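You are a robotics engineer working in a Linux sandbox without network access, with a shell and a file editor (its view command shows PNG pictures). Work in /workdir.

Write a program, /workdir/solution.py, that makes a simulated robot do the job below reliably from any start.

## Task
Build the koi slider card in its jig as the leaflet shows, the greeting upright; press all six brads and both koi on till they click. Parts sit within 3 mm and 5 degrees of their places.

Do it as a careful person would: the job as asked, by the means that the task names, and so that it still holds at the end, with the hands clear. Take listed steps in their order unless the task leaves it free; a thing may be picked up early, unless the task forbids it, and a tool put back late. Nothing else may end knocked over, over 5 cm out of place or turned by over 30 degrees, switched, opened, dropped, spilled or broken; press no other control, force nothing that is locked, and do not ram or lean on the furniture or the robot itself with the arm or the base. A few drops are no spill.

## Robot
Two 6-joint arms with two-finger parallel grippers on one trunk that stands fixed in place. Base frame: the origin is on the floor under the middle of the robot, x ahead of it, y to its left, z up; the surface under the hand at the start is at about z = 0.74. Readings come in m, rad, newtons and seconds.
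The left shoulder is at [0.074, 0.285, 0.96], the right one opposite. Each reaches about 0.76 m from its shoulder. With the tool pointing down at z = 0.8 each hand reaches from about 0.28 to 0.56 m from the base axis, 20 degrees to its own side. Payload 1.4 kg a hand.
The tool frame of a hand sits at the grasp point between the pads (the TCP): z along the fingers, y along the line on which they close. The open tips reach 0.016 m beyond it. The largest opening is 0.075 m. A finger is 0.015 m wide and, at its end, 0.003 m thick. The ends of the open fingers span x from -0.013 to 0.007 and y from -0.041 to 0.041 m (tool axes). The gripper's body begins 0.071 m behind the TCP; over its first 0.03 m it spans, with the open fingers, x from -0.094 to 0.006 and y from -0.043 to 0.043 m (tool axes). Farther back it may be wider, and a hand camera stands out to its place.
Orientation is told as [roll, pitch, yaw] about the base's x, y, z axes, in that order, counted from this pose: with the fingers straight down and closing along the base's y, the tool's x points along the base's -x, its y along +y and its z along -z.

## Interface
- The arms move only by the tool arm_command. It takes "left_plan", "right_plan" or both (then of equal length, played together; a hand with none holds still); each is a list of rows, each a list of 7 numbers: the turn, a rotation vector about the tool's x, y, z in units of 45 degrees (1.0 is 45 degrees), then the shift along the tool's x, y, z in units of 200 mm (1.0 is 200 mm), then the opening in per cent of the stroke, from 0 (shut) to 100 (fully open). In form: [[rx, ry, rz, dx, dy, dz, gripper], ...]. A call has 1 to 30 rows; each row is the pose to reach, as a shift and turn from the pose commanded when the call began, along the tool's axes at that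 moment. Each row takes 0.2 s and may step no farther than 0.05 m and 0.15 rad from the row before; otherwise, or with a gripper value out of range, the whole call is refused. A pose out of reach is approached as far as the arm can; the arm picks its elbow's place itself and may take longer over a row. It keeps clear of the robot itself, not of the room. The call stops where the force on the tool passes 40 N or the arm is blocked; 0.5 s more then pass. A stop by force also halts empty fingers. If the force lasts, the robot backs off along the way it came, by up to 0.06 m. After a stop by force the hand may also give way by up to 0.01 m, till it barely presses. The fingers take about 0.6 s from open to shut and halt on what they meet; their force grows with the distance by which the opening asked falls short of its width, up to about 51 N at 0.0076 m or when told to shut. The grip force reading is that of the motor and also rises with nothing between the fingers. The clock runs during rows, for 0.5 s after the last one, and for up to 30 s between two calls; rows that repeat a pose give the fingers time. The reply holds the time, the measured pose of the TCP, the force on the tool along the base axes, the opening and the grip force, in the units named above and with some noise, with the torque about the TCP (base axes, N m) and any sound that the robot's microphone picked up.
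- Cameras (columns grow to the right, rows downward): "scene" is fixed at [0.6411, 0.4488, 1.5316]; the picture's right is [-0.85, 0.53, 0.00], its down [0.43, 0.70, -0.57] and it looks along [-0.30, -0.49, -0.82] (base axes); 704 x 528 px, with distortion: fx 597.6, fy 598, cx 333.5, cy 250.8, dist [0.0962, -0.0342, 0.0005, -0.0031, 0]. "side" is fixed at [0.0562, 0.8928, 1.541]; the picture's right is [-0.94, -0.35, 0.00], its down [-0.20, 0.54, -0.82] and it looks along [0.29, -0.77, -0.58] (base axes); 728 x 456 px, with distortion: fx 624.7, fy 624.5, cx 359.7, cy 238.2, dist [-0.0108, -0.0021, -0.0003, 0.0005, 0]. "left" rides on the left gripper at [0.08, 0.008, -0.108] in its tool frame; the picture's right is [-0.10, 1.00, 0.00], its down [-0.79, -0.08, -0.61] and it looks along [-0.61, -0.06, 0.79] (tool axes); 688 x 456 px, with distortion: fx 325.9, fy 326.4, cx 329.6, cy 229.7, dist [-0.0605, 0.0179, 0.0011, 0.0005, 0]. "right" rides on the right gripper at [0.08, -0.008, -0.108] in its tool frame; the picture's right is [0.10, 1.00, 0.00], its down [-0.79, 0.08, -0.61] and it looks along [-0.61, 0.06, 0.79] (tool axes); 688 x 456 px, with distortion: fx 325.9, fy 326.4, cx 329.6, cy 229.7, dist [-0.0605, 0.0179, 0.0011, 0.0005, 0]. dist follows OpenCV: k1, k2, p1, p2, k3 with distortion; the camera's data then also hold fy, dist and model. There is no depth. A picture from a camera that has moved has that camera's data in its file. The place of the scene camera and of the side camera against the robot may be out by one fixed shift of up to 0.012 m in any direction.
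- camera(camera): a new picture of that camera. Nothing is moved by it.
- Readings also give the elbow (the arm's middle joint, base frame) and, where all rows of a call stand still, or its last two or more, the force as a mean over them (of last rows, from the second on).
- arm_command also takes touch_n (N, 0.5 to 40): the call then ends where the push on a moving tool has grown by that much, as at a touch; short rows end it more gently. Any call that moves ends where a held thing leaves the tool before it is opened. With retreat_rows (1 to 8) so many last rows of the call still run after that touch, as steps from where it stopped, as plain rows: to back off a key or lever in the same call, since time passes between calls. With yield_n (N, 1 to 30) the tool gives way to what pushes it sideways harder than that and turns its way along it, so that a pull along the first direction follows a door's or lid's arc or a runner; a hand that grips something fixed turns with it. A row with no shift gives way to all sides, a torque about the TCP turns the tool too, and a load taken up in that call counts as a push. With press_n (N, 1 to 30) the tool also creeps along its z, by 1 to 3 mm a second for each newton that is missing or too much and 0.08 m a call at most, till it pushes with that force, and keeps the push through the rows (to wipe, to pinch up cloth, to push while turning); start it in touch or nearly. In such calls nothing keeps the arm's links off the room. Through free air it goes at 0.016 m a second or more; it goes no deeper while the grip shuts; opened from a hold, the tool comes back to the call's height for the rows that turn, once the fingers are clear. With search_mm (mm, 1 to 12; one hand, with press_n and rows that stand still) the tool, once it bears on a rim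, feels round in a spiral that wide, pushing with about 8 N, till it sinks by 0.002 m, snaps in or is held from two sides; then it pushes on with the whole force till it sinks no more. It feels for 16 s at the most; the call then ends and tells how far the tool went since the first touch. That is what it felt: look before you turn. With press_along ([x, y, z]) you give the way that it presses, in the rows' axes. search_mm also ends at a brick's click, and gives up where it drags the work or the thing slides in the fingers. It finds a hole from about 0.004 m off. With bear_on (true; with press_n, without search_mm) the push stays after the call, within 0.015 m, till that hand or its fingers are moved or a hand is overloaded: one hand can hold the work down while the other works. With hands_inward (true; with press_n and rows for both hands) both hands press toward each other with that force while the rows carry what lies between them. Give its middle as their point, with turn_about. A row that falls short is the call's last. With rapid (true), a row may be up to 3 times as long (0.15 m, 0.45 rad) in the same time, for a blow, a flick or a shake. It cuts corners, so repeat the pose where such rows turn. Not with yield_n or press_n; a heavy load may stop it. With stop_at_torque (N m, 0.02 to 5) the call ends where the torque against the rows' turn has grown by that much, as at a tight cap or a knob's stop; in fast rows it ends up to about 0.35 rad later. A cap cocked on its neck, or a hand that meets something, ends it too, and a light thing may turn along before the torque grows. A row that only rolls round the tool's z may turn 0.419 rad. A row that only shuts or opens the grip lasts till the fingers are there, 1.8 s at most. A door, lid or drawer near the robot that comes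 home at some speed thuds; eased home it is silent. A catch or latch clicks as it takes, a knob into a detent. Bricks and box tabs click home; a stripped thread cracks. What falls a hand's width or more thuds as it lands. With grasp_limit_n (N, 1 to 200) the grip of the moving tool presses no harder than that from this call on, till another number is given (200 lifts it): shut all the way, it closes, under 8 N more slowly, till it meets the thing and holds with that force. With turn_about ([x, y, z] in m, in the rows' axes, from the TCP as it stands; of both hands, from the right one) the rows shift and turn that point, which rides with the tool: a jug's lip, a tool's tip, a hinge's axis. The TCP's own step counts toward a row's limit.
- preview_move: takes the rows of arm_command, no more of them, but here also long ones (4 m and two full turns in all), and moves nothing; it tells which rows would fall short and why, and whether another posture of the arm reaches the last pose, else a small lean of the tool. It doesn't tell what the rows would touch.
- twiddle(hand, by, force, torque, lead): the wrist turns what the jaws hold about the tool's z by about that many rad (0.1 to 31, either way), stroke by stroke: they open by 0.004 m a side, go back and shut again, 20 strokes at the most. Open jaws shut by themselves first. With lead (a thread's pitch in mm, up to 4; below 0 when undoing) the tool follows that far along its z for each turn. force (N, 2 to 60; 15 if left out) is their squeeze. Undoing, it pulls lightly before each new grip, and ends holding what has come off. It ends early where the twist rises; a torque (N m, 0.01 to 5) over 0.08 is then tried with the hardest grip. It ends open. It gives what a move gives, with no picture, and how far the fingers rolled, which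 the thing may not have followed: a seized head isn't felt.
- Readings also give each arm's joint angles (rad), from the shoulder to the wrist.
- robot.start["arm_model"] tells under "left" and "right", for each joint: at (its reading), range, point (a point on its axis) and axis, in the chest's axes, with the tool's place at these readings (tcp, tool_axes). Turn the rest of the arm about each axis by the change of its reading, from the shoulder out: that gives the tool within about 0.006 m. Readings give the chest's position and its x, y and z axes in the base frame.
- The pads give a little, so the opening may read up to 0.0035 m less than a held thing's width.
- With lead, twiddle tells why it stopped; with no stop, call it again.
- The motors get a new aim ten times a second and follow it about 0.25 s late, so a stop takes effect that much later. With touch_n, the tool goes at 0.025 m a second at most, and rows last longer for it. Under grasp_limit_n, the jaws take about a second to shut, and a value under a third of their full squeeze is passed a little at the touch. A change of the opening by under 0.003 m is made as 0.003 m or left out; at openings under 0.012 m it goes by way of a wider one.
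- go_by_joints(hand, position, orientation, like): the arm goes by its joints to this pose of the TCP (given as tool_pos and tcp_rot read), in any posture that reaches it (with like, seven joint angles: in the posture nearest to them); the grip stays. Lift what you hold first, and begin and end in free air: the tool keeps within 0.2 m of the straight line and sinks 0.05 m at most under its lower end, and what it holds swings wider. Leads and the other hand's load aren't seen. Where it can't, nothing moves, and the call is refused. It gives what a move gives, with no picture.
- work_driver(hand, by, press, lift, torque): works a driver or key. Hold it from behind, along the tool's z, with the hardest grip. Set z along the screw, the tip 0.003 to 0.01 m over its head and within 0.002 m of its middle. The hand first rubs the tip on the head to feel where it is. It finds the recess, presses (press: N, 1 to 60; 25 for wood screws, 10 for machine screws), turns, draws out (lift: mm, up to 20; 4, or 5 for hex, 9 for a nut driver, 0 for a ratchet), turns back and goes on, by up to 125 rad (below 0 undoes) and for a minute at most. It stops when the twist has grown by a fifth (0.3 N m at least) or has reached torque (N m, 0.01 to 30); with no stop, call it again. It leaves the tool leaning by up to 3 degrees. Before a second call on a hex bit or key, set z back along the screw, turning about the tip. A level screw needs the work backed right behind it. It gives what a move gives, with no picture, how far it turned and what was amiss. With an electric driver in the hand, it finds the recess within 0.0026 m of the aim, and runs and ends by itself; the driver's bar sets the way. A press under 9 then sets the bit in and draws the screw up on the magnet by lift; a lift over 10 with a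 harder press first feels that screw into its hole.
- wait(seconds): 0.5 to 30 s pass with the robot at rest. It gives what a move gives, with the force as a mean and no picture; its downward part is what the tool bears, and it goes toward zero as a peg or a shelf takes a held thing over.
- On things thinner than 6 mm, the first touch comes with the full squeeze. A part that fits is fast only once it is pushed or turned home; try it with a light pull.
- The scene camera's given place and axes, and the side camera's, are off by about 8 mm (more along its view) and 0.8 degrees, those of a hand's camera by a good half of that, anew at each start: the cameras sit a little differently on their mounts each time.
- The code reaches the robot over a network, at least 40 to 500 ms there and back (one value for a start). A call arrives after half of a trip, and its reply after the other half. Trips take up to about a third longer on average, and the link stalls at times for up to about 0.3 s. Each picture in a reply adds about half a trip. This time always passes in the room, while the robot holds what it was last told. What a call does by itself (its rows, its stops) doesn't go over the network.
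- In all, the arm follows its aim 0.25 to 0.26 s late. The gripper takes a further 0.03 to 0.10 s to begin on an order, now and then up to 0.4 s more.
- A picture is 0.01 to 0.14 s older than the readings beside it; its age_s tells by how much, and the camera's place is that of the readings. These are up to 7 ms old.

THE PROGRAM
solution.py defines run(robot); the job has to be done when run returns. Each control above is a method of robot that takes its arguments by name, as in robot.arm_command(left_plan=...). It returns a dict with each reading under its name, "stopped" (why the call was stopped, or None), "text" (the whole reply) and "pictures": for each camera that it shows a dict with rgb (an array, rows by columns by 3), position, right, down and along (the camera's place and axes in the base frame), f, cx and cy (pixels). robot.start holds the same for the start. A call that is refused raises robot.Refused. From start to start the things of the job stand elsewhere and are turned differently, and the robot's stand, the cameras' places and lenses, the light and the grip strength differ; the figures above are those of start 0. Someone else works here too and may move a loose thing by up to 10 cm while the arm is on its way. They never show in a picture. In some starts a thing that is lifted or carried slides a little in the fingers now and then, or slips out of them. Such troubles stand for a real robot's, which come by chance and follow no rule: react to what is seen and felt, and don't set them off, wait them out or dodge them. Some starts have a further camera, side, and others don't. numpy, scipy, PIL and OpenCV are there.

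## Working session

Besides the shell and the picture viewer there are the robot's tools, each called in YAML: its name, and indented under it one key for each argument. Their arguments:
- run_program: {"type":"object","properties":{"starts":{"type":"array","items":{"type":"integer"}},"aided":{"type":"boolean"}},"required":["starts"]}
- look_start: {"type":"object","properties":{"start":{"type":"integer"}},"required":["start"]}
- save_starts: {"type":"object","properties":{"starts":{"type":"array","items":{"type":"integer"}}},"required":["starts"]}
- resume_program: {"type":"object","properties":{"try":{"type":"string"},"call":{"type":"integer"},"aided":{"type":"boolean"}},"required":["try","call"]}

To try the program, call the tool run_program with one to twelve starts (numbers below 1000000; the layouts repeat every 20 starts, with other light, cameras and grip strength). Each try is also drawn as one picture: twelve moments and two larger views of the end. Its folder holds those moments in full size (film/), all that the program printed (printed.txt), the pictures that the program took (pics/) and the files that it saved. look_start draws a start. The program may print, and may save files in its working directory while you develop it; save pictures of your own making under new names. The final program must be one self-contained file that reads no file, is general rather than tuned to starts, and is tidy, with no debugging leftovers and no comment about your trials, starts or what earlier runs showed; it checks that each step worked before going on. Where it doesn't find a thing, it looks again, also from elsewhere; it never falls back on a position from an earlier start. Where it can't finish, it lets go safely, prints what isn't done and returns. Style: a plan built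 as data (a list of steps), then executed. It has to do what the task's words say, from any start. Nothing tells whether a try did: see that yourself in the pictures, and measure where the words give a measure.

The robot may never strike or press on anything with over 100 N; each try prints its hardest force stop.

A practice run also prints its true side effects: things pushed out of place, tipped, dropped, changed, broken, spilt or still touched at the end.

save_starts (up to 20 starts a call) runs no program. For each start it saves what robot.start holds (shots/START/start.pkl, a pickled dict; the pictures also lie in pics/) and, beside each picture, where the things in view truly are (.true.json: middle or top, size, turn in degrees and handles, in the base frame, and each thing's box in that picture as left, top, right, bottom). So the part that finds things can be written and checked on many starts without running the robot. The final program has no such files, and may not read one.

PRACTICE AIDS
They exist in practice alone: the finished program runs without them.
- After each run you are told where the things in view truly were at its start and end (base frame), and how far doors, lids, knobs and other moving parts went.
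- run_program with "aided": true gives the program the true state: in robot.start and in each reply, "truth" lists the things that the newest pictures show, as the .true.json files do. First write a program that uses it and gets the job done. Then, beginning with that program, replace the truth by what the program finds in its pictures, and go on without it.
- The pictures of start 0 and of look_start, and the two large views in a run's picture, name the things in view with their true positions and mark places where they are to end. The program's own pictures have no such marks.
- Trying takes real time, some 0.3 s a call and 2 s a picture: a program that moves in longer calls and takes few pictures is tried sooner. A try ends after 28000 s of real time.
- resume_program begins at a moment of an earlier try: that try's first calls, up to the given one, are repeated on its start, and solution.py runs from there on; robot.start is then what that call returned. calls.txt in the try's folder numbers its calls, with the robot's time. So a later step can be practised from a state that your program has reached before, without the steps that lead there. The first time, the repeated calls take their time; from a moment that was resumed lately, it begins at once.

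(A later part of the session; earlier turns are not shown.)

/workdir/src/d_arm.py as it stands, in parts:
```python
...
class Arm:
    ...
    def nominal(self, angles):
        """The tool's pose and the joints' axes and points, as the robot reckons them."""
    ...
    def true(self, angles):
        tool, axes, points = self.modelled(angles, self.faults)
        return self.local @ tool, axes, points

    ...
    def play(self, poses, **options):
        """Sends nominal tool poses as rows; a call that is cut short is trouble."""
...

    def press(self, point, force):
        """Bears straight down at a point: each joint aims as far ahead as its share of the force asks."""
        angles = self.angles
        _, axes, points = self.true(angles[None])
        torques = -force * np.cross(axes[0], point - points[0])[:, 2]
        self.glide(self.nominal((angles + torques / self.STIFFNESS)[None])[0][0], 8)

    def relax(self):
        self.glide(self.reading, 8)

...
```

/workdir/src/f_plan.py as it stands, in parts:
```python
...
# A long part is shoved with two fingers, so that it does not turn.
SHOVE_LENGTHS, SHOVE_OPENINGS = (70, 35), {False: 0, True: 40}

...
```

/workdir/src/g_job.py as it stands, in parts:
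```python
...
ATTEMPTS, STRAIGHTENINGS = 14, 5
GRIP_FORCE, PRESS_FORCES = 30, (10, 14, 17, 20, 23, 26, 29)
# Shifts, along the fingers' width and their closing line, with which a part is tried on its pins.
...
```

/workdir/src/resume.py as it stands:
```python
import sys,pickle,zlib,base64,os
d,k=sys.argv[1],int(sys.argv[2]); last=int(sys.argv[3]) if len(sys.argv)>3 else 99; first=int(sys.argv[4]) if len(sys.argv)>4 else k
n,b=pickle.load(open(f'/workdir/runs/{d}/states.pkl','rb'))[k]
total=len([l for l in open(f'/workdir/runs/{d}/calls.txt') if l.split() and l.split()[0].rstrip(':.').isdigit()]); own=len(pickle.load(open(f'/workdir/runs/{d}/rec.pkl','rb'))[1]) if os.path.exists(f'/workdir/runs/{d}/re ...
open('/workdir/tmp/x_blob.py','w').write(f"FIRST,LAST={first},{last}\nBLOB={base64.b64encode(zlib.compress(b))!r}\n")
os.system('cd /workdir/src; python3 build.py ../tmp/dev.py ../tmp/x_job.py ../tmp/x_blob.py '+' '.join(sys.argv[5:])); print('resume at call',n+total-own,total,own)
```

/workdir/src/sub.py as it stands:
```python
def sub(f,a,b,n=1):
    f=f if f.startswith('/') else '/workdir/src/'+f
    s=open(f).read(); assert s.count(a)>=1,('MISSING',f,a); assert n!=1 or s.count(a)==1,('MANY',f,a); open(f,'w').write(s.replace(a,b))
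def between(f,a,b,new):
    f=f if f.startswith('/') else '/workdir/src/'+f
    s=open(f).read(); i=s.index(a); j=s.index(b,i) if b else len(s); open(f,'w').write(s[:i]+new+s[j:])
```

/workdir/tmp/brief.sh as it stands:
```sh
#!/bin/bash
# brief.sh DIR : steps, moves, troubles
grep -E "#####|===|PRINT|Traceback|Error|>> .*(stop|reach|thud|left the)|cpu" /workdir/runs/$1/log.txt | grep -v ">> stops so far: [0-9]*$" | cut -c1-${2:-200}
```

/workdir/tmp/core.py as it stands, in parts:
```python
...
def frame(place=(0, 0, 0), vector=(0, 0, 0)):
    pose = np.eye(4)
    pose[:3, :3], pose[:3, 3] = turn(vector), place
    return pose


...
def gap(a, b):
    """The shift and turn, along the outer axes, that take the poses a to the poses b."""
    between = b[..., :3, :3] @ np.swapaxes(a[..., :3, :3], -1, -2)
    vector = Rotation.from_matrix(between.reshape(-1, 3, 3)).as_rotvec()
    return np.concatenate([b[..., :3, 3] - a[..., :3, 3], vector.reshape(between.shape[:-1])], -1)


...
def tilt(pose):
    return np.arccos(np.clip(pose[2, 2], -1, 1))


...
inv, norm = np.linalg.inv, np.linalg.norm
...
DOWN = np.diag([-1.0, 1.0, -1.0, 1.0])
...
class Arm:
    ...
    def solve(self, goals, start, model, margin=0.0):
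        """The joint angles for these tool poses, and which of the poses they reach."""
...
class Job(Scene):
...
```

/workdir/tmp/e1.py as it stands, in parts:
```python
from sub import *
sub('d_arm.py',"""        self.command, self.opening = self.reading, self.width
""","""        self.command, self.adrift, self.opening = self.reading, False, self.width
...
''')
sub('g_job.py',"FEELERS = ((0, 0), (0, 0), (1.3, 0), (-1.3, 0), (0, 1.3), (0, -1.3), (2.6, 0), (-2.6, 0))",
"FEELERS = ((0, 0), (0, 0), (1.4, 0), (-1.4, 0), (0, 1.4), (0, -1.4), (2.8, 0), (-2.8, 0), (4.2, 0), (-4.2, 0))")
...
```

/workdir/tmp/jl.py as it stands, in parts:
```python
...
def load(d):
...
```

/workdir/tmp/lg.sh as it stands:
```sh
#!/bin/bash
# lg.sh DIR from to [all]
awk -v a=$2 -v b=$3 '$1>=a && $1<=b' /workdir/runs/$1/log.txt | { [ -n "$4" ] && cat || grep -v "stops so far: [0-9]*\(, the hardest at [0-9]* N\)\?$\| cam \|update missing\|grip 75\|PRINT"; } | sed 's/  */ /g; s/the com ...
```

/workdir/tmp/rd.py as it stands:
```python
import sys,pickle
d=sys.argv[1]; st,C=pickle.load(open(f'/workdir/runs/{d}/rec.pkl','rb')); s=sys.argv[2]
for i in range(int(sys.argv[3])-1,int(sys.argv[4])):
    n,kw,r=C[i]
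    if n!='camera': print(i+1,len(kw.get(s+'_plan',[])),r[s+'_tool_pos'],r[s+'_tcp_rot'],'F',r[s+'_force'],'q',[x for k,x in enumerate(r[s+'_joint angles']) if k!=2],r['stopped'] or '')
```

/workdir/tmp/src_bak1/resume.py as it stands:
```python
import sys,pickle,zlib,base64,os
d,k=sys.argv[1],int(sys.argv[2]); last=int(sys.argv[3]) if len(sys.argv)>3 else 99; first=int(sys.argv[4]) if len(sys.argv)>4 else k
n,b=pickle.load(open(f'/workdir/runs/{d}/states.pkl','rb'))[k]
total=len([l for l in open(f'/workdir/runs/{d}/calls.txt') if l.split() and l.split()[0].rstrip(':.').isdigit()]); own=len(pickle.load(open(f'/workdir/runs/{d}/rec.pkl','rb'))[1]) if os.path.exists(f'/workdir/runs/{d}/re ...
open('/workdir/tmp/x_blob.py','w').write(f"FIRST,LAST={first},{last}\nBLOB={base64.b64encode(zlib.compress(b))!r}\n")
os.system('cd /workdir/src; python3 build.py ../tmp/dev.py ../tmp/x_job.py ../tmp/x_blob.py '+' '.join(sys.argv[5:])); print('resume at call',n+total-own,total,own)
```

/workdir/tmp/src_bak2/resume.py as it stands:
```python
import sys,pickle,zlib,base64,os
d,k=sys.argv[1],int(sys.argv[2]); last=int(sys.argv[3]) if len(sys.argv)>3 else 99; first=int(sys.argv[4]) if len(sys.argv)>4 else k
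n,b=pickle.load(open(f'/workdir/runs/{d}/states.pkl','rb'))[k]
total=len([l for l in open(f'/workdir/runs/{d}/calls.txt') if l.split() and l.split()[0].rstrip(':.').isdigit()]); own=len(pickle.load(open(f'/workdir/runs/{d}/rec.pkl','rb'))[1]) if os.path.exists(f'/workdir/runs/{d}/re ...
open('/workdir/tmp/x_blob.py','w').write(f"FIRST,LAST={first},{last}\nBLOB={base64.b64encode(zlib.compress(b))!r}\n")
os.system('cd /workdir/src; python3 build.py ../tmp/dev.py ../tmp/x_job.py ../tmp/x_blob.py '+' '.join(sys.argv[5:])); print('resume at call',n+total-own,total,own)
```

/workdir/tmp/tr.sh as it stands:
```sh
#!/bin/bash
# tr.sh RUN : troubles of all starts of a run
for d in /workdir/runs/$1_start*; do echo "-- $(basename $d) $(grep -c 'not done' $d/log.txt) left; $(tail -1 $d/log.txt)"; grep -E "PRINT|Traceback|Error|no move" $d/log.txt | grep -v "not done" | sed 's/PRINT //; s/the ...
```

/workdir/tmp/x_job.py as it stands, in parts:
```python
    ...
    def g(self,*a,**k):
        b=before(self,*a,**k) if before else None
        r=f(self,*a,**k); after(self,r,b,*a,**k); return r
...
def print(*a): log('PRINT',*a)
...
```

```bash
cd /workdir/tmp; cat > blk2.py <<'E'
import pickle,glob,sys,numpy as np
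from core import *
np.set_printoptions(precision=3,suppress=True,linewidth=170)
def rd(r,s): return frame(np.array(r[s+'_tool_pos'])*1000,Rotation.from_euler('xyz',r[s+'_tcp_rot']).as_rotvec())@DOWN
class R: pass
r0=R(); r0.start=pickle.load(open('../shots/0/start.pkl','rb')); S=Job(r0); A={a.side:a for a in S.arms}
ok=[];bl=[]
for d in sorted(glob.glob('/workdir/runs/0[34][179]_start*')):
    try: st,calls=pickle.load(open(d+'/rec.pkl','rb'))
    except Exception: continue
    cmd={s:rd(st,s) for s in('left','right')}; prev=st
    for n,(name,kw,r) in enumerate(calls,1):
        if name=='arm_command':
            s='left' if 'left_plan' in kw else 'right'; rows=np.array(kw[s+'_plan']); a=A[s]
            x=rows[-1]; P=cmd[s]@frame(x[3:6]*200,x[:3]*np.pi/4)
            ref=prev if r['stopped'] else r
            if norm(gap(rd(ref,s),P)[:3])>60 and (not r['stopped'] or 'blocked' in r['stopped']):
                a.reply=ref; q=a.angles; q2=a.solve(P[None],q,a.nominal,-1)[0][0]
                (bl if r['stopped'] else ok).append((d[-12:],n,q2-q,q2,r['time']-prev['time'],len(rows)))
            cmd[s]=rd(r,s) if r['stopped'] else P
            prev=r
for b in bl: print(b[0],b[1],b[2],b[3],'%.1fs %d'%b[4:])
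E=np.array([o[2] for o in ok]); print(len(ok),'max',E.max(0),'min',E.min(0))
for j in (1,2,3): print(j,np.sort(abs(E[:,j]))[-12:])
E
python3 blk2.py; ./lg.sh 041_start183 700 708 a;  ./lg.sh 041_start183 899 908 a
```

```text
031_start108 657 [ 0.001  0.116  0.071  0.21  -0.023 -0.001] [0.766 1.014 1.534 0.268 1.717 0.101] 2.3s 5
031_start108 816 [0.006 0.124 0.051 0.106 0.232 0.01 ] [0.355 1.36  0.918 0.943 1.351 1.88 ] 2.1s 4
031_start110 700 [ 0.001  0.106  0.064  0.181 -0.006  0.   ] [0.861 1.232 1.076 0.383 1.592 0.018] 2.6s 7
031_start119 886 [ 0.001  0.138  0.076  0.117  0.077 -0.   ] [ 0.685  1.315  0.915  0.924  1.22  -0.817] 1.9s 4
037_start124 812 [0.001 0.118 0.067 0.131 0.114 0.007] [ 0.387  1.247  1.059  0.776  1.042 -1.002] 1.9s 4
037_start129 662 [ 0.     0.106  0.067  0.221  0.009 -0.001] [ 0.456  0.862  1.855  0.06   1.529 -0.111] 2.3s 5
037_start130 635 [ 0.001  0.13   0.067  0.066 -0.292 -0.   ] [ 0.891  1.395  0.982  0.803  1.936 -1.809] 1.9s 4
037_start131 571 [ 0.001  0.103  0.063  0.184 -0.001 -0.002] [ 0.559  1.151  1.25   0.359  1.579 -0.028] 2.4s 6
037_start131 794 [ 0.002  0.104  0.063  0.173 -0.001  0.001] [ 0.768  1.207  1.117  0.51   1.523 -0.059] 2.4s 6
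037_start131 863 [ 0.001  0.096  0.042  0.155 -0.05   0.004] [0.839 1.248 0.987 0.616 1.839 0.428] 2.5s 6
037_start131 929 [0.002 0.09  0.056 0.135 0.056 0.012] [ 0.693  1.276  0.936  0.648  1.206 -0.528] 2.4s 6
039_start144 810 [0.001 0.118 0.067 0.131 0.107 0.007] [ 0.391  1.239  1.072  0.768  1.063 -0.972] 2.3s 4
039_start148 757 [0.002 0.135 0.073 0.109 0.246 0.002] [0.341 1.342 1.018 0.885 1.343 1.877] 1.9s 4
041_start183 623 [ 0.001  0.107  0.064  0.178  0.006 -0.   ] [ 0.448  1.284  0.986  0.513  1.509 -0.084] 2.4s 6
041_start183 704 [ 0.001  0.065  0.038  0.159 -0.015 -0.001] [0.496 1.133 1.281 0.109 1.715 0.127] 3.8s 13
041_start183 767 [-0.     0.066  0.038  0.158  0.025 -0.001] [ 0.389  1.153  1.235  0.163  1.274 -0.283] 3.8s 13
041_start183 836 [ 0.001  0.079  0.049  0.166  0.001 -0.   ] [0.495 1.213 1.161 0.17  1.526 0.055] 4.0s 14
041_start183 904 [-0.     0.097  0.057  0.199 -0.057 -0.005] [0.592 1.315 0.98  0.414 1.923 0.473] 2.5s 7
041_start183 972 [0.002 0.095 0.062 0.173 0.074 0.01 ] [ 0.403  1.336  0.94   0.422  1.143 -0.378] 2.6s 7
041_start183 1040 [ 0.001  0.101  0.054  0.169  0.006 -0.003] [ 0.444  1.287  0.961  0.507  1.5   -0.089] 2.4s 6
041_start183 1087 [ 0.001  0.107  0.067  0.138 -0.016  0.002] [0.286 1.251 0.99  0.683 1.551 0.092] 2.2s 5
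041_start183 1561 [-0.001  0.116  0.062  0.131  0.202 -0.017] [0.2   1.367 0.939 0.831 1.284 1.845] 2.1s 5
041_start183 1626 [ 0.006  0.113  0.043  0.127  0.155 -0.021] [0.216 1.346 0.962 0.789 1.238 1.849] 2.2s 5
041_start186 808 [0.001 0.108 0.064 0.177 0.003 0.001] [ 0.458  1.297  0.955  0.534  1.532 -0.124] 2.4s 6
041_start186 873 [ 0.     0.066  0.04   0.155 -0.016 -0.   ] [0.501 1.138 1.265 0.124 1.738 0.094] 3.7s 13
041_start186 941 [0.002 0.095 0.062 0.208 0.037 0.003] [ 0.403  1.186  1.25   0.228  1.313 -0.33 ] 2.5s 7
041_start186 1013 [ 0.001  0.08   0.049  0.163 -0.022 -0.001] [0.573 1.249 1.084 0.226 1.809 0.231] 3.9s 14
041_start186 1081 [ 0.     0.093  0.06   0.158  0.003 -0.004] [ 0.457  1.284  0.942  0.527  1.529 -0.132] 2.4s 6
041_start186 1150 [-0.001  0.097  0.043  0.157 -0.088 -0.002] [0.592 1.348 0.871 0.545 2.093 0.548] 2.4s 6
041_start186 1240 [0.002 0.086 0.053 0.174 0.009 0.006] [ 0.495  1.094  1.313  0.349  1.552 -0.102] 2.3s 6
041_start186 1313 [-0.     0.113  0.05   0.183 -0.058 -0.   ] [0.57  1.183 1.178 0.514 1.859 0.382] 2.1s 5
344 max [0.006 0.167 0.1   0.204 0.249 0.015] min [-0.006  0.045  0.006 -0.261 -0.241 -0.017]
1 [0.139 0.141 0.144 0.147 0.149 0.149 0.153 0.156 0.159 0.159 0.16  0.167]
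2 [0.084 0.084 0.084 0.085 0.087 0.087 0.087 0.092 0.092 0.093 0.097 0.1  ]
3 [0.148 0.15  0.153 0.155 0.165 0.166 0.184 0.19  0.204 0.207 0.233 0.261]
700 >> stops so far: 1
701 >> stops so far: 1
702 >> stops so far: 1
702 lower left 1.4 calls 11 miss [-0.5 1 -1.4 4 1.8 2.5] lag 16.4 Fz 3.4
703 >> stops so far: 1
703 grip 0 width 12.8 force 60.1
704 >> stops so far: 2 | stopped in row 13 (left hand): the arm was blocked; 
705 >> stops so far: 2
705 PRINT press brad on the far left pin: the brad does not click
706 >> stops so far: 2
707 >> stops so far: 2
708 >> stops so far: 2
899 >> stops so far: 4
900 >> stops so far: 4
901 >> stops so far: 4
901 lower left 1.0 calls 13 miss [-1.3 -1.6 -1 -9.5 5.9 -3.7] lag 17.6 Fz 2.8
902 >> stops so far: 4
902 grip 0 width 12.8 force 60.3
903 >> stops so far: 4
903 press 10 F [2.2, 0.4, 8.4] tool [33 74.9 26.4 0.5 -50.3 0.1] w 12.8
904 >> stops so far: 5 | stopped in row 7 (right hand): the arm was blocked; 
905 >> stops so far: 5
905 PRINT press brad on the far left pin: the brad does not click
906 >> stops so far: 5
907 >> stops so far: 5
908 >> stops so far: 5
```

```bash
cd /workdir/tmp; sed -i 's/uniq -f1/uniq -c -f1/' tr.sh; cat > blk3.py <<'E'
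import pickle,glob,sys,numpy as np
from core import *
np.set_printoptions(precision=3,suppress=True,linewidth=170)
def rd(r,s): return frame(np.array(r[s+'_tool_pos'])*1000,Rotation.from_euler('xyz',r[s+'_tcp_rot']).as_rotvec())@DOWN
class R: pass
r0=R(); r0.start=pickle.load(open('../shots/0/start.pkl','rb')); S=Job(r0); A={a.side:a for a in S.arms}
rowsout=[]
for d in sorted(glob.glob('/workdir/runs/0[34]?_start*')):
    try: st,calls=pickle.load(open(d+'/rec.pkl','rb'))
    except Exception: continue
    cmd={s:rd(st,s) for s in('left','right')}; prev=st
    for n,(name,kw,r) in enumerate(calls,1):
        if name=='arm_command':
            s='left' if 'left_plan' in kw else 'right'; rows=np.array(kw[s+'_plan']); a=A[s]
            x=rows[-1]; P=cmd[s]@frame(x[3:6]*200,x[:3]*np.pi/4)
            ref=prev if r['stopped'] else r
            if norm(gap(rd(ref,s),P)[:3])>60 and (not r['stopped'] or 'blocked' in r['stopped']) and norm(gap(rd(prev,s),rd(r,s))[:3])<20:
                a.reply=prev; q=a.angles; q2=a.solve(P[None],q,a.nominal,-1)[0][0]; g=gap(rd(prev,s),P); gl=gap(np.eye(4),inv(rd(prev,s))@P)
                f={'lag':norm(g[:3]),'lagz':-g[2],'lagh':norm(g[:2]),'rot':norm(g[3:]),'tx':abs(gl[0]),'ty':abs(gl[1]),'tz':gl[2],'lat':norm(gl[:2]),'step':norm(x[3:6])*200,'rows':len(rows),'qmax':abs(q2-q).max(),'qn':norm(q2-q),'q234':(q2-q)[1:4].sum(),'F':prev[s+'_force'][2],'tilt':np.pi-tilt(rd(prev,s))}
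                for j in range(6): f['e%d'%j]=abs(q2-q)[j]; f['q%d'%j]=q2[j]
                rowsout.append((bool(r['stopped']),f,d[-12:],n))
            cmd[s]=rd(r,s) if r['stopped'] else P
            prev=r
pickle.dump(rowsout,open('blk.pkl','wb'))
y=np.array([r[0] for r in rowsout]); K=list(rowsout[0][1]); X=np.array([[r[1][k] for k in K] for r in rowsout]); print(len(y),y.sum())
for k,x in zip(K,X.T):
    best=min((((x*s>t*s)!=y).sum(),s,t) for t in x for s in(1,-1)); print(k,best[0],best[1],'%.3f'%best[2],'blocked range %.3f %.3f'%(x[y].min(),x[y].max()),'ok %.3f %.3f'%(x[~y].min(),x[~y].max()))
E
python3 blk3.py
```

```text
376 31
lag 26 1 123.752 blocked range 92.760 141.240 ok 60.623 149.273
lagz 29 1 95.967 blocked range 71.775 119.364 ok 37.297 107.096
lagh 31 -1 20.877 blocked range 58.761 101.399 ok 20.877 109.757
rot 24 1 0.336 blocked range 0.261 0.401 ok 0.119 0.409
tx 23 1 116.832 blocked range 73.019 138.522 ok 1.776 139.668
ty 31 -1 0.008 blocked range 0.552 77.958 ok 0.008 88.058
tz 31 -1 -8.179 blocked range -7.707 67.495 ok -8.179 95.084
lat 22 1 117.093 blocked range 92.747 138.810 ok 25.502 140.546
step 26 1 88.695 blocked range 18.162 97.841 ok 8.011 88.695
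rows 27 1 12.000 blocked range 4.000 14.000 ok 3.000 13.000
qmax 30 1 0.264 blocked range 0.131 0.292 ok 0.067 0.264
qn 30 1 0.287 blocked range 0.174 0.334 ok 0.100 0.345
q234 28 1 0.338 blocked range 0.261 0.398 ok -0.080 0.401
F 31 -1 0.000 blocked range 2.900 17.400 ok 0.000 26.100
tilt 26 1 0.765 blocked range 0.492 0.902 ok 0.004 0.910
e0 29 1 0.006 blocked range 0.000 0.006 ok 0.000 0.006
q0 31 -1 0.083 blocked range 0.200 0.891 ok 0.083 1.133
e1 31 -1 0.049 blocked range 0.065 0.138 ok 0.049 0.170
q1 31 -1 0.498 blocked range 0.862 1.395 ok 0.498 1.510
e2 31 -1 0.023 blocked range 0.038 0.076 ok 0.023 0.100
q2 31 -1 0.711 blocked range 0.871 1.855 ok 0.711 2.269
e3 18 1 0.154 blocked range 0.066 0.221 ok 0.000 0.264
q3 31 -1 -0.074 blocked range 0.060 0.943 ok -0.074 1.189
e4 30 1 0.254 blocked range 0.001 0.292 ok 0.000 0.254
q4 31 -1 0.986 blocked range 1.042 2.093 ok 0.986 2.131
e5 29 1 0.017 blocked range 0.000 0.021 ok 0.000 0.017
q5 31 -1 -1.960 blocked range -1.809 1.880 ok -1.960 2.001
```

```bash
cd /workdir/tmp; cat > blk4.py <<'E'
import pickle,itertools,numpy as np
from scipy.optimize import minimize
rows=pickle.load(open('blk.pkl','rb')); y=np.array([r[0] for r in rows])*2.-1; K=list(rows[0][1]); X=np.array([[r[1][k] for k in K] for r in rows]); Z=(X-X.mean(0))/X.std(0)
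res=[]
for n in (2,3):
  for c in itertools.combinations(range(len(K)),n):
    A=np.c_[Z[:,c],np.ones(len(y))]; w=np.zeros(n+1)
    for _ in range(25):
        p=1/(1+np.exp(np.clip(y*(A@w),-30,30))); w+=np.linalg.solve((A.T*p*(1-p))@A+0.01*np.eye(n+1),A.T@(p*y)-0.01*w)
    res.append((n,np.log1p(np.exp(-y*(A@w))).sum(),((A@w)*y<0).sum(),[K[i] for i in c],(w[:-1]/X.std(0)[list(c)]).round(3)))
for n in(2,3):
    for r in sorted([r for r in res if r[0]==n],key=lambda r:r[1])[:7]: print(r)
print([ (r[2],r[3],{k:round(float(r[1][k]),2) for k in('lag','lat','tz','e3','e1','tilt','F','step')}) for r in rows if not r[0] and r[1]['lat']>103])
E
python3 blk4.py
```

```text
(2, np.float64(29.55695782197202), np.int64(12), ['lat', 'e2'], array([   0.276, -229.783]))
(2, np.float64(35.002463285606595), np.int64(16), ['rot', 'F'], array([87.024, -0.665]))
(2, np.float64(35.08779511898007), np.int64(16), ['lag', 'F'], array([ 0.258, -0.711]))
(2, np.float64(35.65247211048994), np.int64(18), ['lagz', 'tz'], array([ 0.229, -0.12 ]))
(2, np.float64(37.015253323428894), np.int64(18), ['lat', 'F'], array([ 0.197, -0.404]))
(2, np.float64(37.853205036059514), np.int64(21), ['lag', 'tilt'], array([ 0.126, 14.01 ]))
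(2, np.float64(38.05661144255207), np.int64(16), ['lag', 'e1'], array([   0.271, -152.049]))
(3, np.float64(25.986969667053174), np.int64(11), ['lat', 'e2', 'q2'], array([   0.322, -261.619,   -3.549]))
(3, np.float64(26.084451980896628), np.int64(12), ['lagh', 'rot', 'q234'], array([ -0.803,  83.003, 198.411]))
(3, np.float64(26.216991018191123), np.int64(12), ['lat', 'q1', 'e2'], array([   0.309,    5.944, -252.93 ]))
(3, np.float64(26.806402192674863), np.int64(14), ['lat', 'e2', 'e5'], array([   0.287, -229.02 ,  181.97 ]))
(3, np.float64(26.876616609145064), np.int64(10), ['lat', 'e2', 'q4'], array([   0.33 , -289.88 ,   -3.333]))
(3, np.float64(26.900310399452845), np.int64(15), ['rot', 'tz', 'q1'], array([70.211, -0.198, 23.087]))
(3, np.float64(27.41601116597236), np.int64(11), ['lagh', 'qn', 'q234'], array([ -0.679,  54.47 , 209.934]))
[('031_start108', 487, {'lag': 118.42, 'lat': 103.69, 'tz': 57.19, 'e3': 0.04, 'e1': 0.11, 'tilt': 0.68, 'F': 13.2, 'step': 22.16}), ('031_start108', 656, {'lag': 116.73, 'lat': 116.6, 'tz': 5.57, 'e3': 0.18, 'e1': 0.1, 'tilt': 0.75, 'F': 10.6, 'step': 35.77}), ('031_start108', 878, {'lag': 146.19, 'lat': 113.01, 'tz': 92.74, 'e3': 0.1, 'e1': 0.16, 'tilt': 0.14, 'F': 23.6, 'step': 16.42}), ('031_start108', 1206, {'lag': 117.43, 'lat': 107.87, 'tz': 46.41, 'e3': 0.1, 'e1': 0.13, 'tilt': 0.51, 'F': 17.9, 'step': 16.58}), ('031_start108', 1207, {'lag': 133.12, 'lat': 122.89, 'tz': 51.18, 'e3': 0.11, 'e1': 0.15, 'tilt': 0.5, 'F': 20.3, 'step': 17.69}), ('031_start108', 1208, {'lag': 148.14, 'lat': 137.36, 'tz': 55.48, 'e3': 0.12, 'e1': 0.17, 'tilt': 0.5, 'F': 23.6, 'step': 17.42}), ('031_start108', 1273, {'lag': 133.46, 'lat': 103.35, 'tz': 84.45, 'e3': 0.09, 'e1': 0.15, 'tilt': 0.15, 'F': 20.8, 'step': 17.84}), ('031_start108', 1274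, {'lag': 149.27, 'lat': 117.09, 'tz': 92.58, 'e3': 0.11, 'e1': 0.17, 'tilt': 0.15, 'F': 22.4, 'step': 16.87}), ('031_start116', 567, {'lag': 121.72, 'lat': 116.72, 'tz': 34.53, 'e3': 0.14, 'e1': 0.12, 'tilt': 0.52, 'F': 14.6, 'step': 22.77}), ('031_start116', 803, {'lag': 123.45, 'lat': 113.35, 'tz': 48.9, 'e3': 0.11, 'e1': 0.13, 'tilt': 0.53, 'F': 16.2, 'step': 18.28}), ('031_start117', 1186, {'lag': 109.86, 'lat': 107.03, 'tz': 24.8, 'e3': 0.13, 'e1': 0.1, 'tilt': 0.73, 'F': 9.9, 'step': 34.71}), ('037_start121', 715, {'lag': 118.73, 'lat': 112.56, 'tz': 37.77, 'e3': 0.11, 'e1': 0.14, 'tilt': 0.44, 'F': 18.9, 'step': 16.97}), ('037_start121', 716, {'lag': 132.66, 'lat': 126.58, 'tz': 39.7, 'e3': 0.12, 'e1': 0.15, 'tilt': 0.44, 'F': 22.1, 'step': 17.55}), ('037_start121', 717, {'lag': 146.58, 'lat': 140.55, 'tz': 41.64, 'e3': 0.13, 'e1': 0.17, 'tilt': 0.44, 'F': 24.6, 'step': 15.56}), ('037_start124', 591, {'lag': 110.57, 'lat': 108.77, 'tz': 19.87, 'e3': 0.14, 'e1': 0.11, 'tilt': 0.55, 'F': 14.1, 'step': 20.53}), ('037_start129', 661, {'lag': 110.43, 'lat': 110.39, 'tz': -3.04, 'e3': 0.18, 'e1': 0.09, 'tilt': 0.76, 'F': 9.5, 'step': 34.65}), ('037_start130', 544, {'lag': 122.46, 'lat': 116.97, 'tz': 36.26, 'e3': 0.14, 'e1': 0.12, 'tilt': 0.51, 'F': 13.8, 'step': 22.36}), ('037_start130', 634, {'lag': 119.34, 'lat': 107.53, 'tz': 51.77, 'e3': 0.06, 'e1': 0.11, 'tilt': 0.7, 'F': 14.2, 'step': 23.32}), ('039_start148', 707, {'lag': 121.83, 'lat': 121.55, 'tz': -8.18, 'e3': 0.21, 'e1': 0.1, 'tilt': 0.72, 'F': 13.0, 'step': 22.22}), ('039_start148', 756, {'lag': 121.16, 'lat': 105.6, 'tz': 59.39, 'e3': 0.1, 'e1': 0.11, 'tilt': 0.52, 'F': 13.1, 'step': 22.46}), ('039_start150', 892, {'lag': 121.87, 'lat': 116.32, 'tz': 36.36, 'e3': 0.14, 'e1': 0.12, 'tilt': 0.5, 'F': 13.1,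 'step': 21.46}), ('039_start156', 521, {'lag': 123.13, 'lat': 118.64, 'tz': 32.94, 'e3': 0.15, 'e1': 0.12, 'tilt': 0.53, 'F': 13.6, 'step': 22.81}), ('039_start156', 754, {'lag': 123.75, 'lat': 116.82, 'tz': 40.85, 'e3': 0.1, 'e1': 0.13, 'tilt': 0.7, 'F': 16.7, 'step': 19.11}), ('039_start156', 815, {'lag': 115.64, 'lat': 111.06, 'tz': 32.22, 'e3': 0.12, 'e1': 0.12, 'tilt': 0.7, 'F': 13.4, 'step': 21.27}), ('041_start183', 1140, {'lag': 109.78, 'lat': 105.07, 'tz': 31.82, 'e3': 0.14, 'e1': 0.11, 'tilt': 0.53, 'F': 12.4, 'step': 21.61})]
```

```bash
cd /workdir/src; cat > /tmp/e4.py <<'E'
from sub import *
between('d_arm.py','    def press(self, point, force):','    def relax(self):','''    def press(self, point, force):
        """Bears straight down at a point and eases off again: each joint aims as far ahead as its share of the force asks."""
        angles = self.angles
        _, axes, points = self.true(angles[None])
        torques = -force * np.cross(axes[0], point - points[0])[:, 2]
        shares = np.interp(np.arange(25), (-1, 12, 15, 23), (0.1, 1, 1, 0))
        self.play(list(self.nominal(angles + np.outer(shares, torques / self.STIFFNESS))[0]))

''')
sub('g_job.py','(10, 14, 17, 20, 23, 26, 29)','(16, 21, 26, 30)')
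sub('f_plan.py','{False: 0, True: 40}','{False: 0, True: 58}')
E
PYTHONPATH=. python3 /tmp/e4.py; python3 resume.py 041_start183 11 14
```

```text
resume at call 584 1774 1774
```

```bash
cd /workdir/src; sed -i 's/(-1, 12, 15, 23), (0.1, 1, 1, 0))/(-1, 12, 15, 23), (0.1, 1, 1, 0.1))/' d_arm.py; python3 resume.py 041_start183 11 14
```

```text
resume at call 584 1774 1774
```

resume_program:
  try: "runs/041_start183"
  call: 584
  aided: true

```text
start 183: the program ran to its end; ended at 1144 s after 126 calls; force stops 0; side effects: none; picture: runs/042_start183/film.png
truly, at the start (base frame, m): black spacer strip middle [0.659, -0.3, 0.761], turned -90.0 degrees; black spacer strip middle [0.611, -0.3, 0.761], turned -90.0 degrees; black spacer strip middle [0.563, -0.3, 0.761], turned -90.0 degrees; mint green inked band middle [0.572, 0.19, 0.76], turned -90.0 degrees; teal inked band middle [0.497, 0.19, 0.76], turned -90.0 degrees; blue inked band middle [0.647, 0.19, 0.76], turned -90.0 degrees; greeting banner middle [0.427, 0.19, 0.76], turned -90.0 degrees; lily pad middle [0.427, -0.245, 0.76], turned -90.0 degrees; white slider middle [0.47, -0.015, 0.755], turned -90.0 degrees; lily pad middle [0.427, -0.345, 0.76], turned -90.0 degrees; white slider middle [0.47, -0.095, 0.755], turned -90.0 degrees; orange koi middle [0.497, -0.242, 0.761], turned -90.0 degrees; orange koi middle [0.497, -0.342, 0.761], turned -90.0 degrees; gold brad middle [0.366, -0.16, 0.745], turned 24.0 degrees; gold brad middle [0.685, 0.055, 0.754], turned 8.0 degrees; gold brad middle [0.379, -0.012, 0.754], turned -100.0 degrees
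truly, at the end (base frame, m): black spacer strip middle [0.542, -0.055, 0.754], turned -90.0 degrees; black spacer strip middle [0.587, -0.055, 0.754], turned -90.0 degrees; black spacer strip middle [0.631, -0.054, 0.754], turned -90.0 degrees; mint green inked band middle [0.631, -0.054, 0.757], turned -90.0 degrees; teal inked band middle [0.587, -0.054, 0.757], turned -90.0 degrees; blue inked band middle [0.543, -0.055, 0.757], turned -90.0 degrees; greeting banner middle [0.543, -0.055, 0.76], turned -90.0 degrees; lily pad middle [0.631, 0.019, 0.76], turned -89.0 degrees; white slider middle [0.566, -0.055, 0.758], turned 44.0 degrees; lily pad middle [0.631, -0.129, 0.76], turned -95.0 degrees; white slider middle [0.609, -0.053, 0.758], turned -133.0 degrees; orange koi middle [0.497, -0.243, 0.761], turned -90.0 degrees; orange koi middle [0.497, -0.343, 0.761], turned -90.0 degrees; gold brad middle [0.366, -0.16, 0.745], turned 24.0 degrees; gold brad middle [0.685, 0.055, 0.754], turned 8.0 degrees; gold brad middle [0.631, 0.019, 0.768], turned -85.0 degrees
```

```bash
cd /workdir/tmp; grep -E "press|heard|stopped|PRINT|===" ../runs/042_start183/log.txt | cut -c1-220; python3 rd.py 042_start183 left 36 44
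```

```text
  0 === brad left at [-208.4 42.3 0 0 0 0] SEAT cost 1.12 grip [-214.2 48.1 17.9 0 -40 -45] seat [44 74 13 0 0 15] release [36.9 78.1 30.9 0 -40 -30] 7.5s
 39   press 16 F [-1.6, 0.0, 1.6] tool [35.7 76.4 31 0.3 -40.5 -30.5] w 12.8
 40    >> heard: snap
 40   press 21 F [-2.4, 1.2, 1.0] tool [34.7 77.4 30.1 0.3 -40.2 -30.4] w 12.8
 44 === brad right at [-190.6 70.4 0 0 0 0] SEAT cost 0.85 grip [-194.8 66.2 18.8 0 -30 45] seat [44 -74 13 0 0 -30] release [38.3 -75.5 31.8 0 -30 15] 4.2s
 79    >> heard: snap
 79   press 16 F [0.4, -0.6, -0.3] tool [38.4 -75.7 31.5 0 -30.2 14.9] w 12.6
 83 === brad left at [-223.8 -32.3 -9 0 0 0] SEAT cost 0.86 grip [-229.7 -32.3 9.8 0 -30 0] seat [0 74 10 0 0 -30] release [-5.1 77 28.8 0 -30 -30] 6.3s
122    >> heard: snap
122   press 16 F [-0.5, 0.5, 1.1] tool [-5.6 76.5 28.5 -0.3 -30.6 -29.8] w 12.4
36 3 [0.6257, 0.0217, 0.7819] [0.005, -0.723, -0.56] F [-2.6, 0.6, 3.1] q [0.445, 1.171, 0.925, 0.326, 1.499, -0.087] 
37 3 [0.6257, 0.0214, 0.7821] [0.005, -0.723, -0.56] F [0.3, -1.1, 4.3] q [0.445, 1.171, 0.925, 0.325, 1.499, -0.086] 
38 1 [0.6256, 0.0214, 0.7818] [0.005, -0.728, -0.56] F [-0.7, 0.6, 4.4] q [0.445, 1.168, 0.937, 0.312, 1.499, -0.087] 
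39 25 [0.6247, 0.0207, 0.7818] [0.005, -0.726, -0.56] F [-1.6, 0.0, 1.6] q [0.447, 1.164, 0.942, 0.311, 1.501, -0.086] 
40 25 [0.6237, 0.0217, 0.7808] [0.005, -0.721, -0.558] F [-2.4, 1.2, 1.0] q [0.447, 1.164, 0.946, 0.314, 1.503, -0.084] 
41 4 [0.6243, 0.0214, 0.7822] [0.007, -0.724, -0.559] F [6.3, -3.2, 0.9] q [0.447, 1.161, 0.948, 0.311, 1.504, -0.084] 
42 1 [0.6243, 0.0211, 0.7811] [0.007, -0.726, -0.559] F [2.1, 0.2, -0.7] q [0.447, 1.162, 0.951, 0.305, 1.504, -0.084] 
43 3 [0.6226, 0.0221, 0.8016] [0.005, -0.713, -0.559] F [-0.1, -0.5, -0.4] q [0.447, 1.131, 0.92, 0.379, 1.504, -0.084] 
44 1 [0.6228, 0.0223, 0.8037] [0.005, -0.719, -0.557] F [3.1, -1.3, -0.4] q [0.447, 1.122, 0.93, 0.37, 1.504, -0.082] 
```

```bash
cd /workdir/tmp; ./brief.sh 041_start186 230 | sed -n '/step 15/,$p' | grep -v "not done"| sed 's/ seat / > /; s/release.*//' | head -30; ./lg.sh 041_start186 1385 1445 | head -30; echo; ./brief.sh 041_start183 230 | sed -n '/step 15/,/step 17/p' | sed 's/ seat / > /; s/release.*//'; echo; ./brief.sh 041_start186 230 | sed -n '/step 2 /,/step 3 /p' | sed 's/ seat / > /; s/release.*//'; ./lg.sh 041_start186 180 250 | grep -E "lower|fit" | head -30
```

```text
1319 ##### step 15 brad on the near left pin
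1319 === brad left at [-227.9 -98.5 2.5 180 0 0] SET DOWN cost 5.11 grip [-234.8 -102.5 7.7 0 35 -150] > [-175 35 8.2 109.4 58.5 106.7] 
1358 === brad left at [-175 35 8.2 109.4 58.5 106.7] SET DOWN cost 4.06 grip [-167.4 35 19.6 0 10 0] > [-175 35 7 90 60 90] 
1364 === brad left at [-176.3 37.3 7 90 0 90] SET DOWN cost 1.18 grip [-167.6 37.3 18.8 0 15 0] > [-175 35 3.3 28 0 60] 
1398 === brad left at [-175 35 3.3 28 0 60] SET DOWN cost 0.16 grip [-170.8 32.6 19.5 0 8 -30] > [-175 35 1.8 15 0 60] 
1404 === brad left at [-176.3 35.2 0 0 0 0] SEAT cost 0.09 grip [-175.5 35 18.2 0 0 -15] > [-44 74 13 0 0 105] 
1439    >> heard: snap | stops so far: 8
1443 ##### step 16 brad on the near right pin
1443 === no move brad
1446 === no move brad
1446 === no move brad
1448 === no move brad
1449 cpu 296 real 2088
1389 lower left -0.3 calls 7 miss [0 -0.6 0.3 -0.6 -2 -0.3] lag 5.2 Fz 0.3
1390 fit brad seen 22 sup 0.14 [-175 35.4 17.1 28.1 0 60] mv [0 0 0 0 0 0] T [0.6 -1.1 1.4] y-8 t28
1390 fit brad seen 22 sup 0.09 [-174.8 35.4 17.2 28.1 0 60] mv [0.2 -0.1 0 -0.1 -0.1 0] T [0.5 -1 1.3] y-8 t28
1395 lower left -0.1 calls 5 miss [0.1 0 0.1 0.4 2.4 -1.4] lag 5.6 Fz 1.1
1396 grip 26.8 width 26.7 force 0.0
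1398 === brad left at [-175 35 3.3 28 0 60] SET DOWN cost 0.16 grip [-170.8 32.6 19.5 0 8 -30] seat [-175 35 1.8 15 0 60] release [-174.1 34.5 18.7 0 
1404 === brad left at [-176.3 35.2 0 0 0 0] SEAT cost 0.09 grip [-175.5 35 18.2 0 0 -15] seat [-44 74 13 0 0 105] release [-44 74.8 31.2 0 0 90] 0.3s
1406 fit brad seen 63 sup 0.97 [-176.5 35.4 -0.1 0 0 0] mv [-0.2 0.1 -0.1 0 0 0] T [1.5 -0.4 -0.2] y-10 t0
1411 lower left -1.7 calls 5 miss [1.4 -0.3 1.7 -1.8 -3.7 -3.3] lag 6.1 Fz 0.8
1412 fit brad seen 63 sup 0.67 [-177.1 35.3 -0.2 0 0 0] mv [-0.6 -0.1 -0.1 0 0 0] T [2.1 -0.3 -0.1] y-10 t0
1416 lower left -0.7 calls 4 miss [0.6 -0.6 0.7 -5.8 -4.7 -1.2] lag 6.3 Fz 1.9
1417 grip 0 width 12.9 force 26.6
1418 fit brad seen 20 sup 0.60 [-177.1 35.4 0.6 0 0 0] mv [0 0.2 -0.2 0 0 0] T [2.1 -0.4 0.1] y-9 t0
1422 fit brad seen 20 sup 0.50 [-42.9 70.5 47.4 0 0.5 104.4] mv [-0.2 -0.1 -0.2 0 0 0] T [-0.1 -0.5 0.4] y95 t1
1426 lower left -1.4 calls 4 miss [-0.3 -0.1 1.4 1.8 0.3 0.9] lag 5.1 Fz -0.1
1427 fit brad seen 15 sup 0.33 [-44.1 74 27.5 0 0.1 104.9] mv [-0.1 -0.1 -0.2 0 0 0] T [0.1 -1 0.2] y96 t0
1427 fit brad seen 15 sup 0.67 [-44.1 74.2 26.9 0 0.1 104.9] mv [-0.1 0.1 -0.8 0 0 0] T [0.1 -1.2 0.8] y96 t0
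1435 lower left 0.4 calls 8 miss [-0.1 0 -0.4 -2.9 -4.9 0.6] lag 9.1 Fz 1.8
1436 grip 0 width 12.8 force 55.3
1437 press 10 F [0.9, 0.2, 8.9] tool [-44.4 75.4 29.5 0.6 -0.3 89.7] w 12.8
1438 press 14 F [0.7, -0.5, 13.3] tool [-44.9 74.9 28.3 0.7 -0.4 89.5] w 12.8
1439 press 17 F [-0.7, 0.4, 14.2] tool [-45.8 74.5 26.9 1 -0.5 89.4] w 12.8
1441 grip 26.8 width 26.9 force 0.1
1443 ##### step 16 brad on the near right pin
1443 === no move brad

1222 ##### step 15 brad on the near left pin
1222 === brad left at [97.9 109.7 0 0 0 0] SET DOWN cost 1.79 grip [88.9 112.1 16.1 0 -50 -15] > [-175 245 0 0 0 0] 
1258 === brad left at [-175 245 0 0 0 0] SEAT cost 0.39 grip [-172.4 240.5 18.5 0 20 -60] > [-44 74 13 0 0 150] 
1264 === brad left at [-175.5 244 0 0 0 0] SEAT cost 0.39 grip [-172.9 239.5 18.5 0 20 -60] > [-44 74 13 0 0 150] 
1308    >> heard: snap | stops so far: 8
1312 ##### step 16 brad on the near right pin
1312 === brad right at [100.8 -38.3 -2 90 0 90] SHOVE cost -0.82 grip [102.6 -25.1 9 -39 -24.2 90] > [100.8 -108.3 -2 90 0 90] 
1353 === brad right at [108.5 -99.4 -9 0 0 0] SET DOWN cost 2.82 grip [102.6 -103.3 10.9 14 -44.1 5.1] > [-175 -70 0 0 0 15] 
1353 === brad right at [108.5 -99.4 -9 0 0 0] SET DOWN cost 2.82 grip [102.6 -103.3 10.9 14 -44.1 5.1] > [-175 -70 0 0 0 15] 
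1390 === brad right at [-175 -70 0 0 0 15] SEAT cost 0.12 grip [-174.3 -69.6 18.2 0 0 30] > [-44 -74 13 0 0 105] 
1396 === brad right at [-178.3 -74.6 7 90 0 110] SET DOWN cost 1.20 grip [-170.1 -71.6 18.8 0 15 20] > [-175 -70 3.3 28 0 120] 
1433 === brad right at [-175 -70 3.3 28 0 120] SET DOWN cost 0.15 grip [-170.8 -67.6 19.5 0 8 30] > [-175 -70 1.8 15 0 120] 
1439 === brad right at [-173.2 -67.2 0 0 0 0] SEAT cost 0.12 grip [-172.5 -66.7 18.2 0 0 30] > [-44 -74 13 0 0 90] 
1475    >> heard: snap | stops so far: 8
1479 ##### step 17 koi on the far slider

122 ##### step 2 strip on the near pins
122 === strip right at [74.5 -245.4 10 0 0 0.7] SHOVE cost -3.71 grip [87.6 -245.2 21.8 0 -45 0.7] > [4.5 -246.3 10 0 0 0.7] 
153 === strip right at [7.7 -247.6 10.1 0 0 0.9] SEAT cost 2.34 grip [6.5 -258 22.6 -9.3 -49.7 98] > [-44 0 3 0 0 0] 
339 PRINT lay strip on the near pins: the strip does not go on
359 === strip right at [7.8 -247.2 10.3 0 0 0.9] SEAT cost 2.44 grip [5.7 -313.1 23.9 -13.8 -29.3 97.8] > [-44 0 3 0 0 0] 
396 ##### step 3 slider in the far lane
187 lower left 5.4 calls 10 miss [-1.8 -1.9 -5.4 -6.3 12.4 -1.6] lag 14.0 Fz 2.7
189 fit strip seen 45 sup 0.60 [-46 -1.4 31.5 -0.5 0.4 -0.1] mv [0 0 0 -0.6 0.3 -0.1] T [-1 1.4 0] y-91 t1
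193 lower left -0.4 calls 4 miss [-0.2 -0.2 0.4 0.2 0.4 -1.4] lag 3.3 Fz 0.6
194 fit strip seen 44 sup 0.61 [-44.2 0.2 29 0 -0.1 0] mv [-0.2 0 0 -0.3 0.2 -1.4] T [-0.8 0.8 0.5] y-91 t0
203 lower left 5.7 calls 9 miss [-2.9 -2.1 -5.7 -5.9 13.6 3.1] lag 13.2 Fz 2.3
205 fit strip seen 45 sup 0.69 [-45.2 -1.6 30.7 -0.5 0.4 0] mv [0.2 0 0 -0.7 -0.1 3.8] T [-0.8 1.6 0.8] y-91 t1
209 lower left -0.7 calls 4 miss [0 -0.6 0.7 -1.8 3.3 -0.1] lag 3.7 Fz 0.2
210 fit strip seen 44 sup 0.57 [-43.3 1.9 28.6 0.1 -0.3 -0.1] mv [-0.1 0 0 -0.3 0 -0.2] T [-0.7 0.1 0.9] y-92 t1
219 lower left 5.6 calls 9 miss [-1.1 -0.7 -5.6 -6.1 10.3 -2.6] lag 13.8 Fz 2.4
221 fit strip seen 45 sup 0.67 [-45.1 0.7 31.3 -0.5 0.4 -0.1] mv [0.2 0 0.1 -1.4 0 0.6] T [-1 0.3 0.2] y-92 t1
224 lower left -1.3 calls 3 miss [0.9 -0.1 1.3 1.7 -1.8 -3.1] lag -2.8 Fz -1.2
225 fit strip seen 45 sup 0.60 [-46.2 -1.1 27.8 -0.2 0.1 0.2] mv [0.1 0 0 -0.5 0 -1.1] T [-1.8 2.1 0.7] y-91 t0
236 lower left 5.7 calls 11 miss [-1.3 -1 -5.7 -5.8 11 -1.3] lag 12.7 Fz 1.6
238 fit strip seen 45 sup 0.67 [-45.8 -2.6 32.4 -0.4 0.6 0.2] mv [0.1 0 0 -1.1 -0.1 2.5] T [-1.2 1.6 0.1] y-91 t0
240 lower left -0.3 calls 2 miss [0.1 0.4 0.3 2.1 2.8 2.3] lag -2.6 Fz -1.2
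241 fit strip seen 44 sup 0.70 [-43.9 -0.4 28.9 -0.1 -0.3 -0.3] mv [-0.1 0 -0.1 -0.4 0 0.9] T [-1.1 0.4 0.6] y-92 t1
```

```bash
cd /workdir/tmp; cat rp.py; grep -E "known brad" ../runs/041_start186/log.txt | cut -c1-150; ./lg.sh 041_start186 1443 1449 a | head
```

```text
"""rp(dir, step, stop): replay from the saved state of a step with the run's own or the present solution."""
import glob,pickle,cv2,sys,types,io,os
from replay import Replay,End
def rp(d,step,stop=None,patch=None,src=None):
    d='/workdir/runs/'+d
    m=types.ModuleType('sol'); sys.modules['sol']=m; exec(compile(open(src or '/workdir/solution.py').read(),'solution.py','exec'),m.__dict__)
    if patch: patch(m)
    R=Replay(d,stop); m.REC=m.Recorder(R)
    try:
        if step<0: m.S=m.Job(m.REC); m.S.find_board(); m.S.survey(); step=0
        else:
            n,b=pickle.load(open(d+'/states.pkl','rb'))[step]
            R.files=R.files[sum(len(r.get('pictures',{})) for _,_,r in R.calls[:n]):]; R.i=m.REC.n=n
            m.S,m.OFF=m._U(io.BytesIO(b)).load()
        for st in m.PLAN[step:]:
            if not m.S.do(st): break
    except End: pass
    return m
def show(m,name='m1.png',view=None,wanted=None,zoom=None,scale=2):
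    from ov import overlay
    return overlay(None,view,m.S.things,wanted or m.S.things,scale,zoom)
 44    known brad [-128.3 46 0 0 0 0] 0 
 44    known brad [-223 281.6 -9 0 0 0] 0 TRUE-est [1 -0.6 -0.2] y147 t0
 44    known brad [72.7 122.1 0 0 0 0] 0 TRUE-est [-0.7 -0.1 -0.2] y-29 t0
 44    known brad [110.1 -134 -9 0 0 0] 0 
 44    known brad [-228.1 -99.3 2.5 180 0 0] 0 TRUE-est [1.1 0.3 -0.2] y1 t180
 44    known brad [-143.6 -118.9 0 0 0 0] 0 
1443 >> stops so far: 8
1443 grip 75 width 74.8 force 0.0
1443 ##### step 16 brad on the near right pin
1443 === no move brad
1444 >> stops so far: 8
1445 >> stops so far: 8
1446 cam left seen 547 sup 0.80 model err [0.1 0.5 -0.1 1.9 -0.1 1] local err [0.1 0.5 -0.1]
1446 update missing []
1446 === no move brad
1446 === no move brad
```

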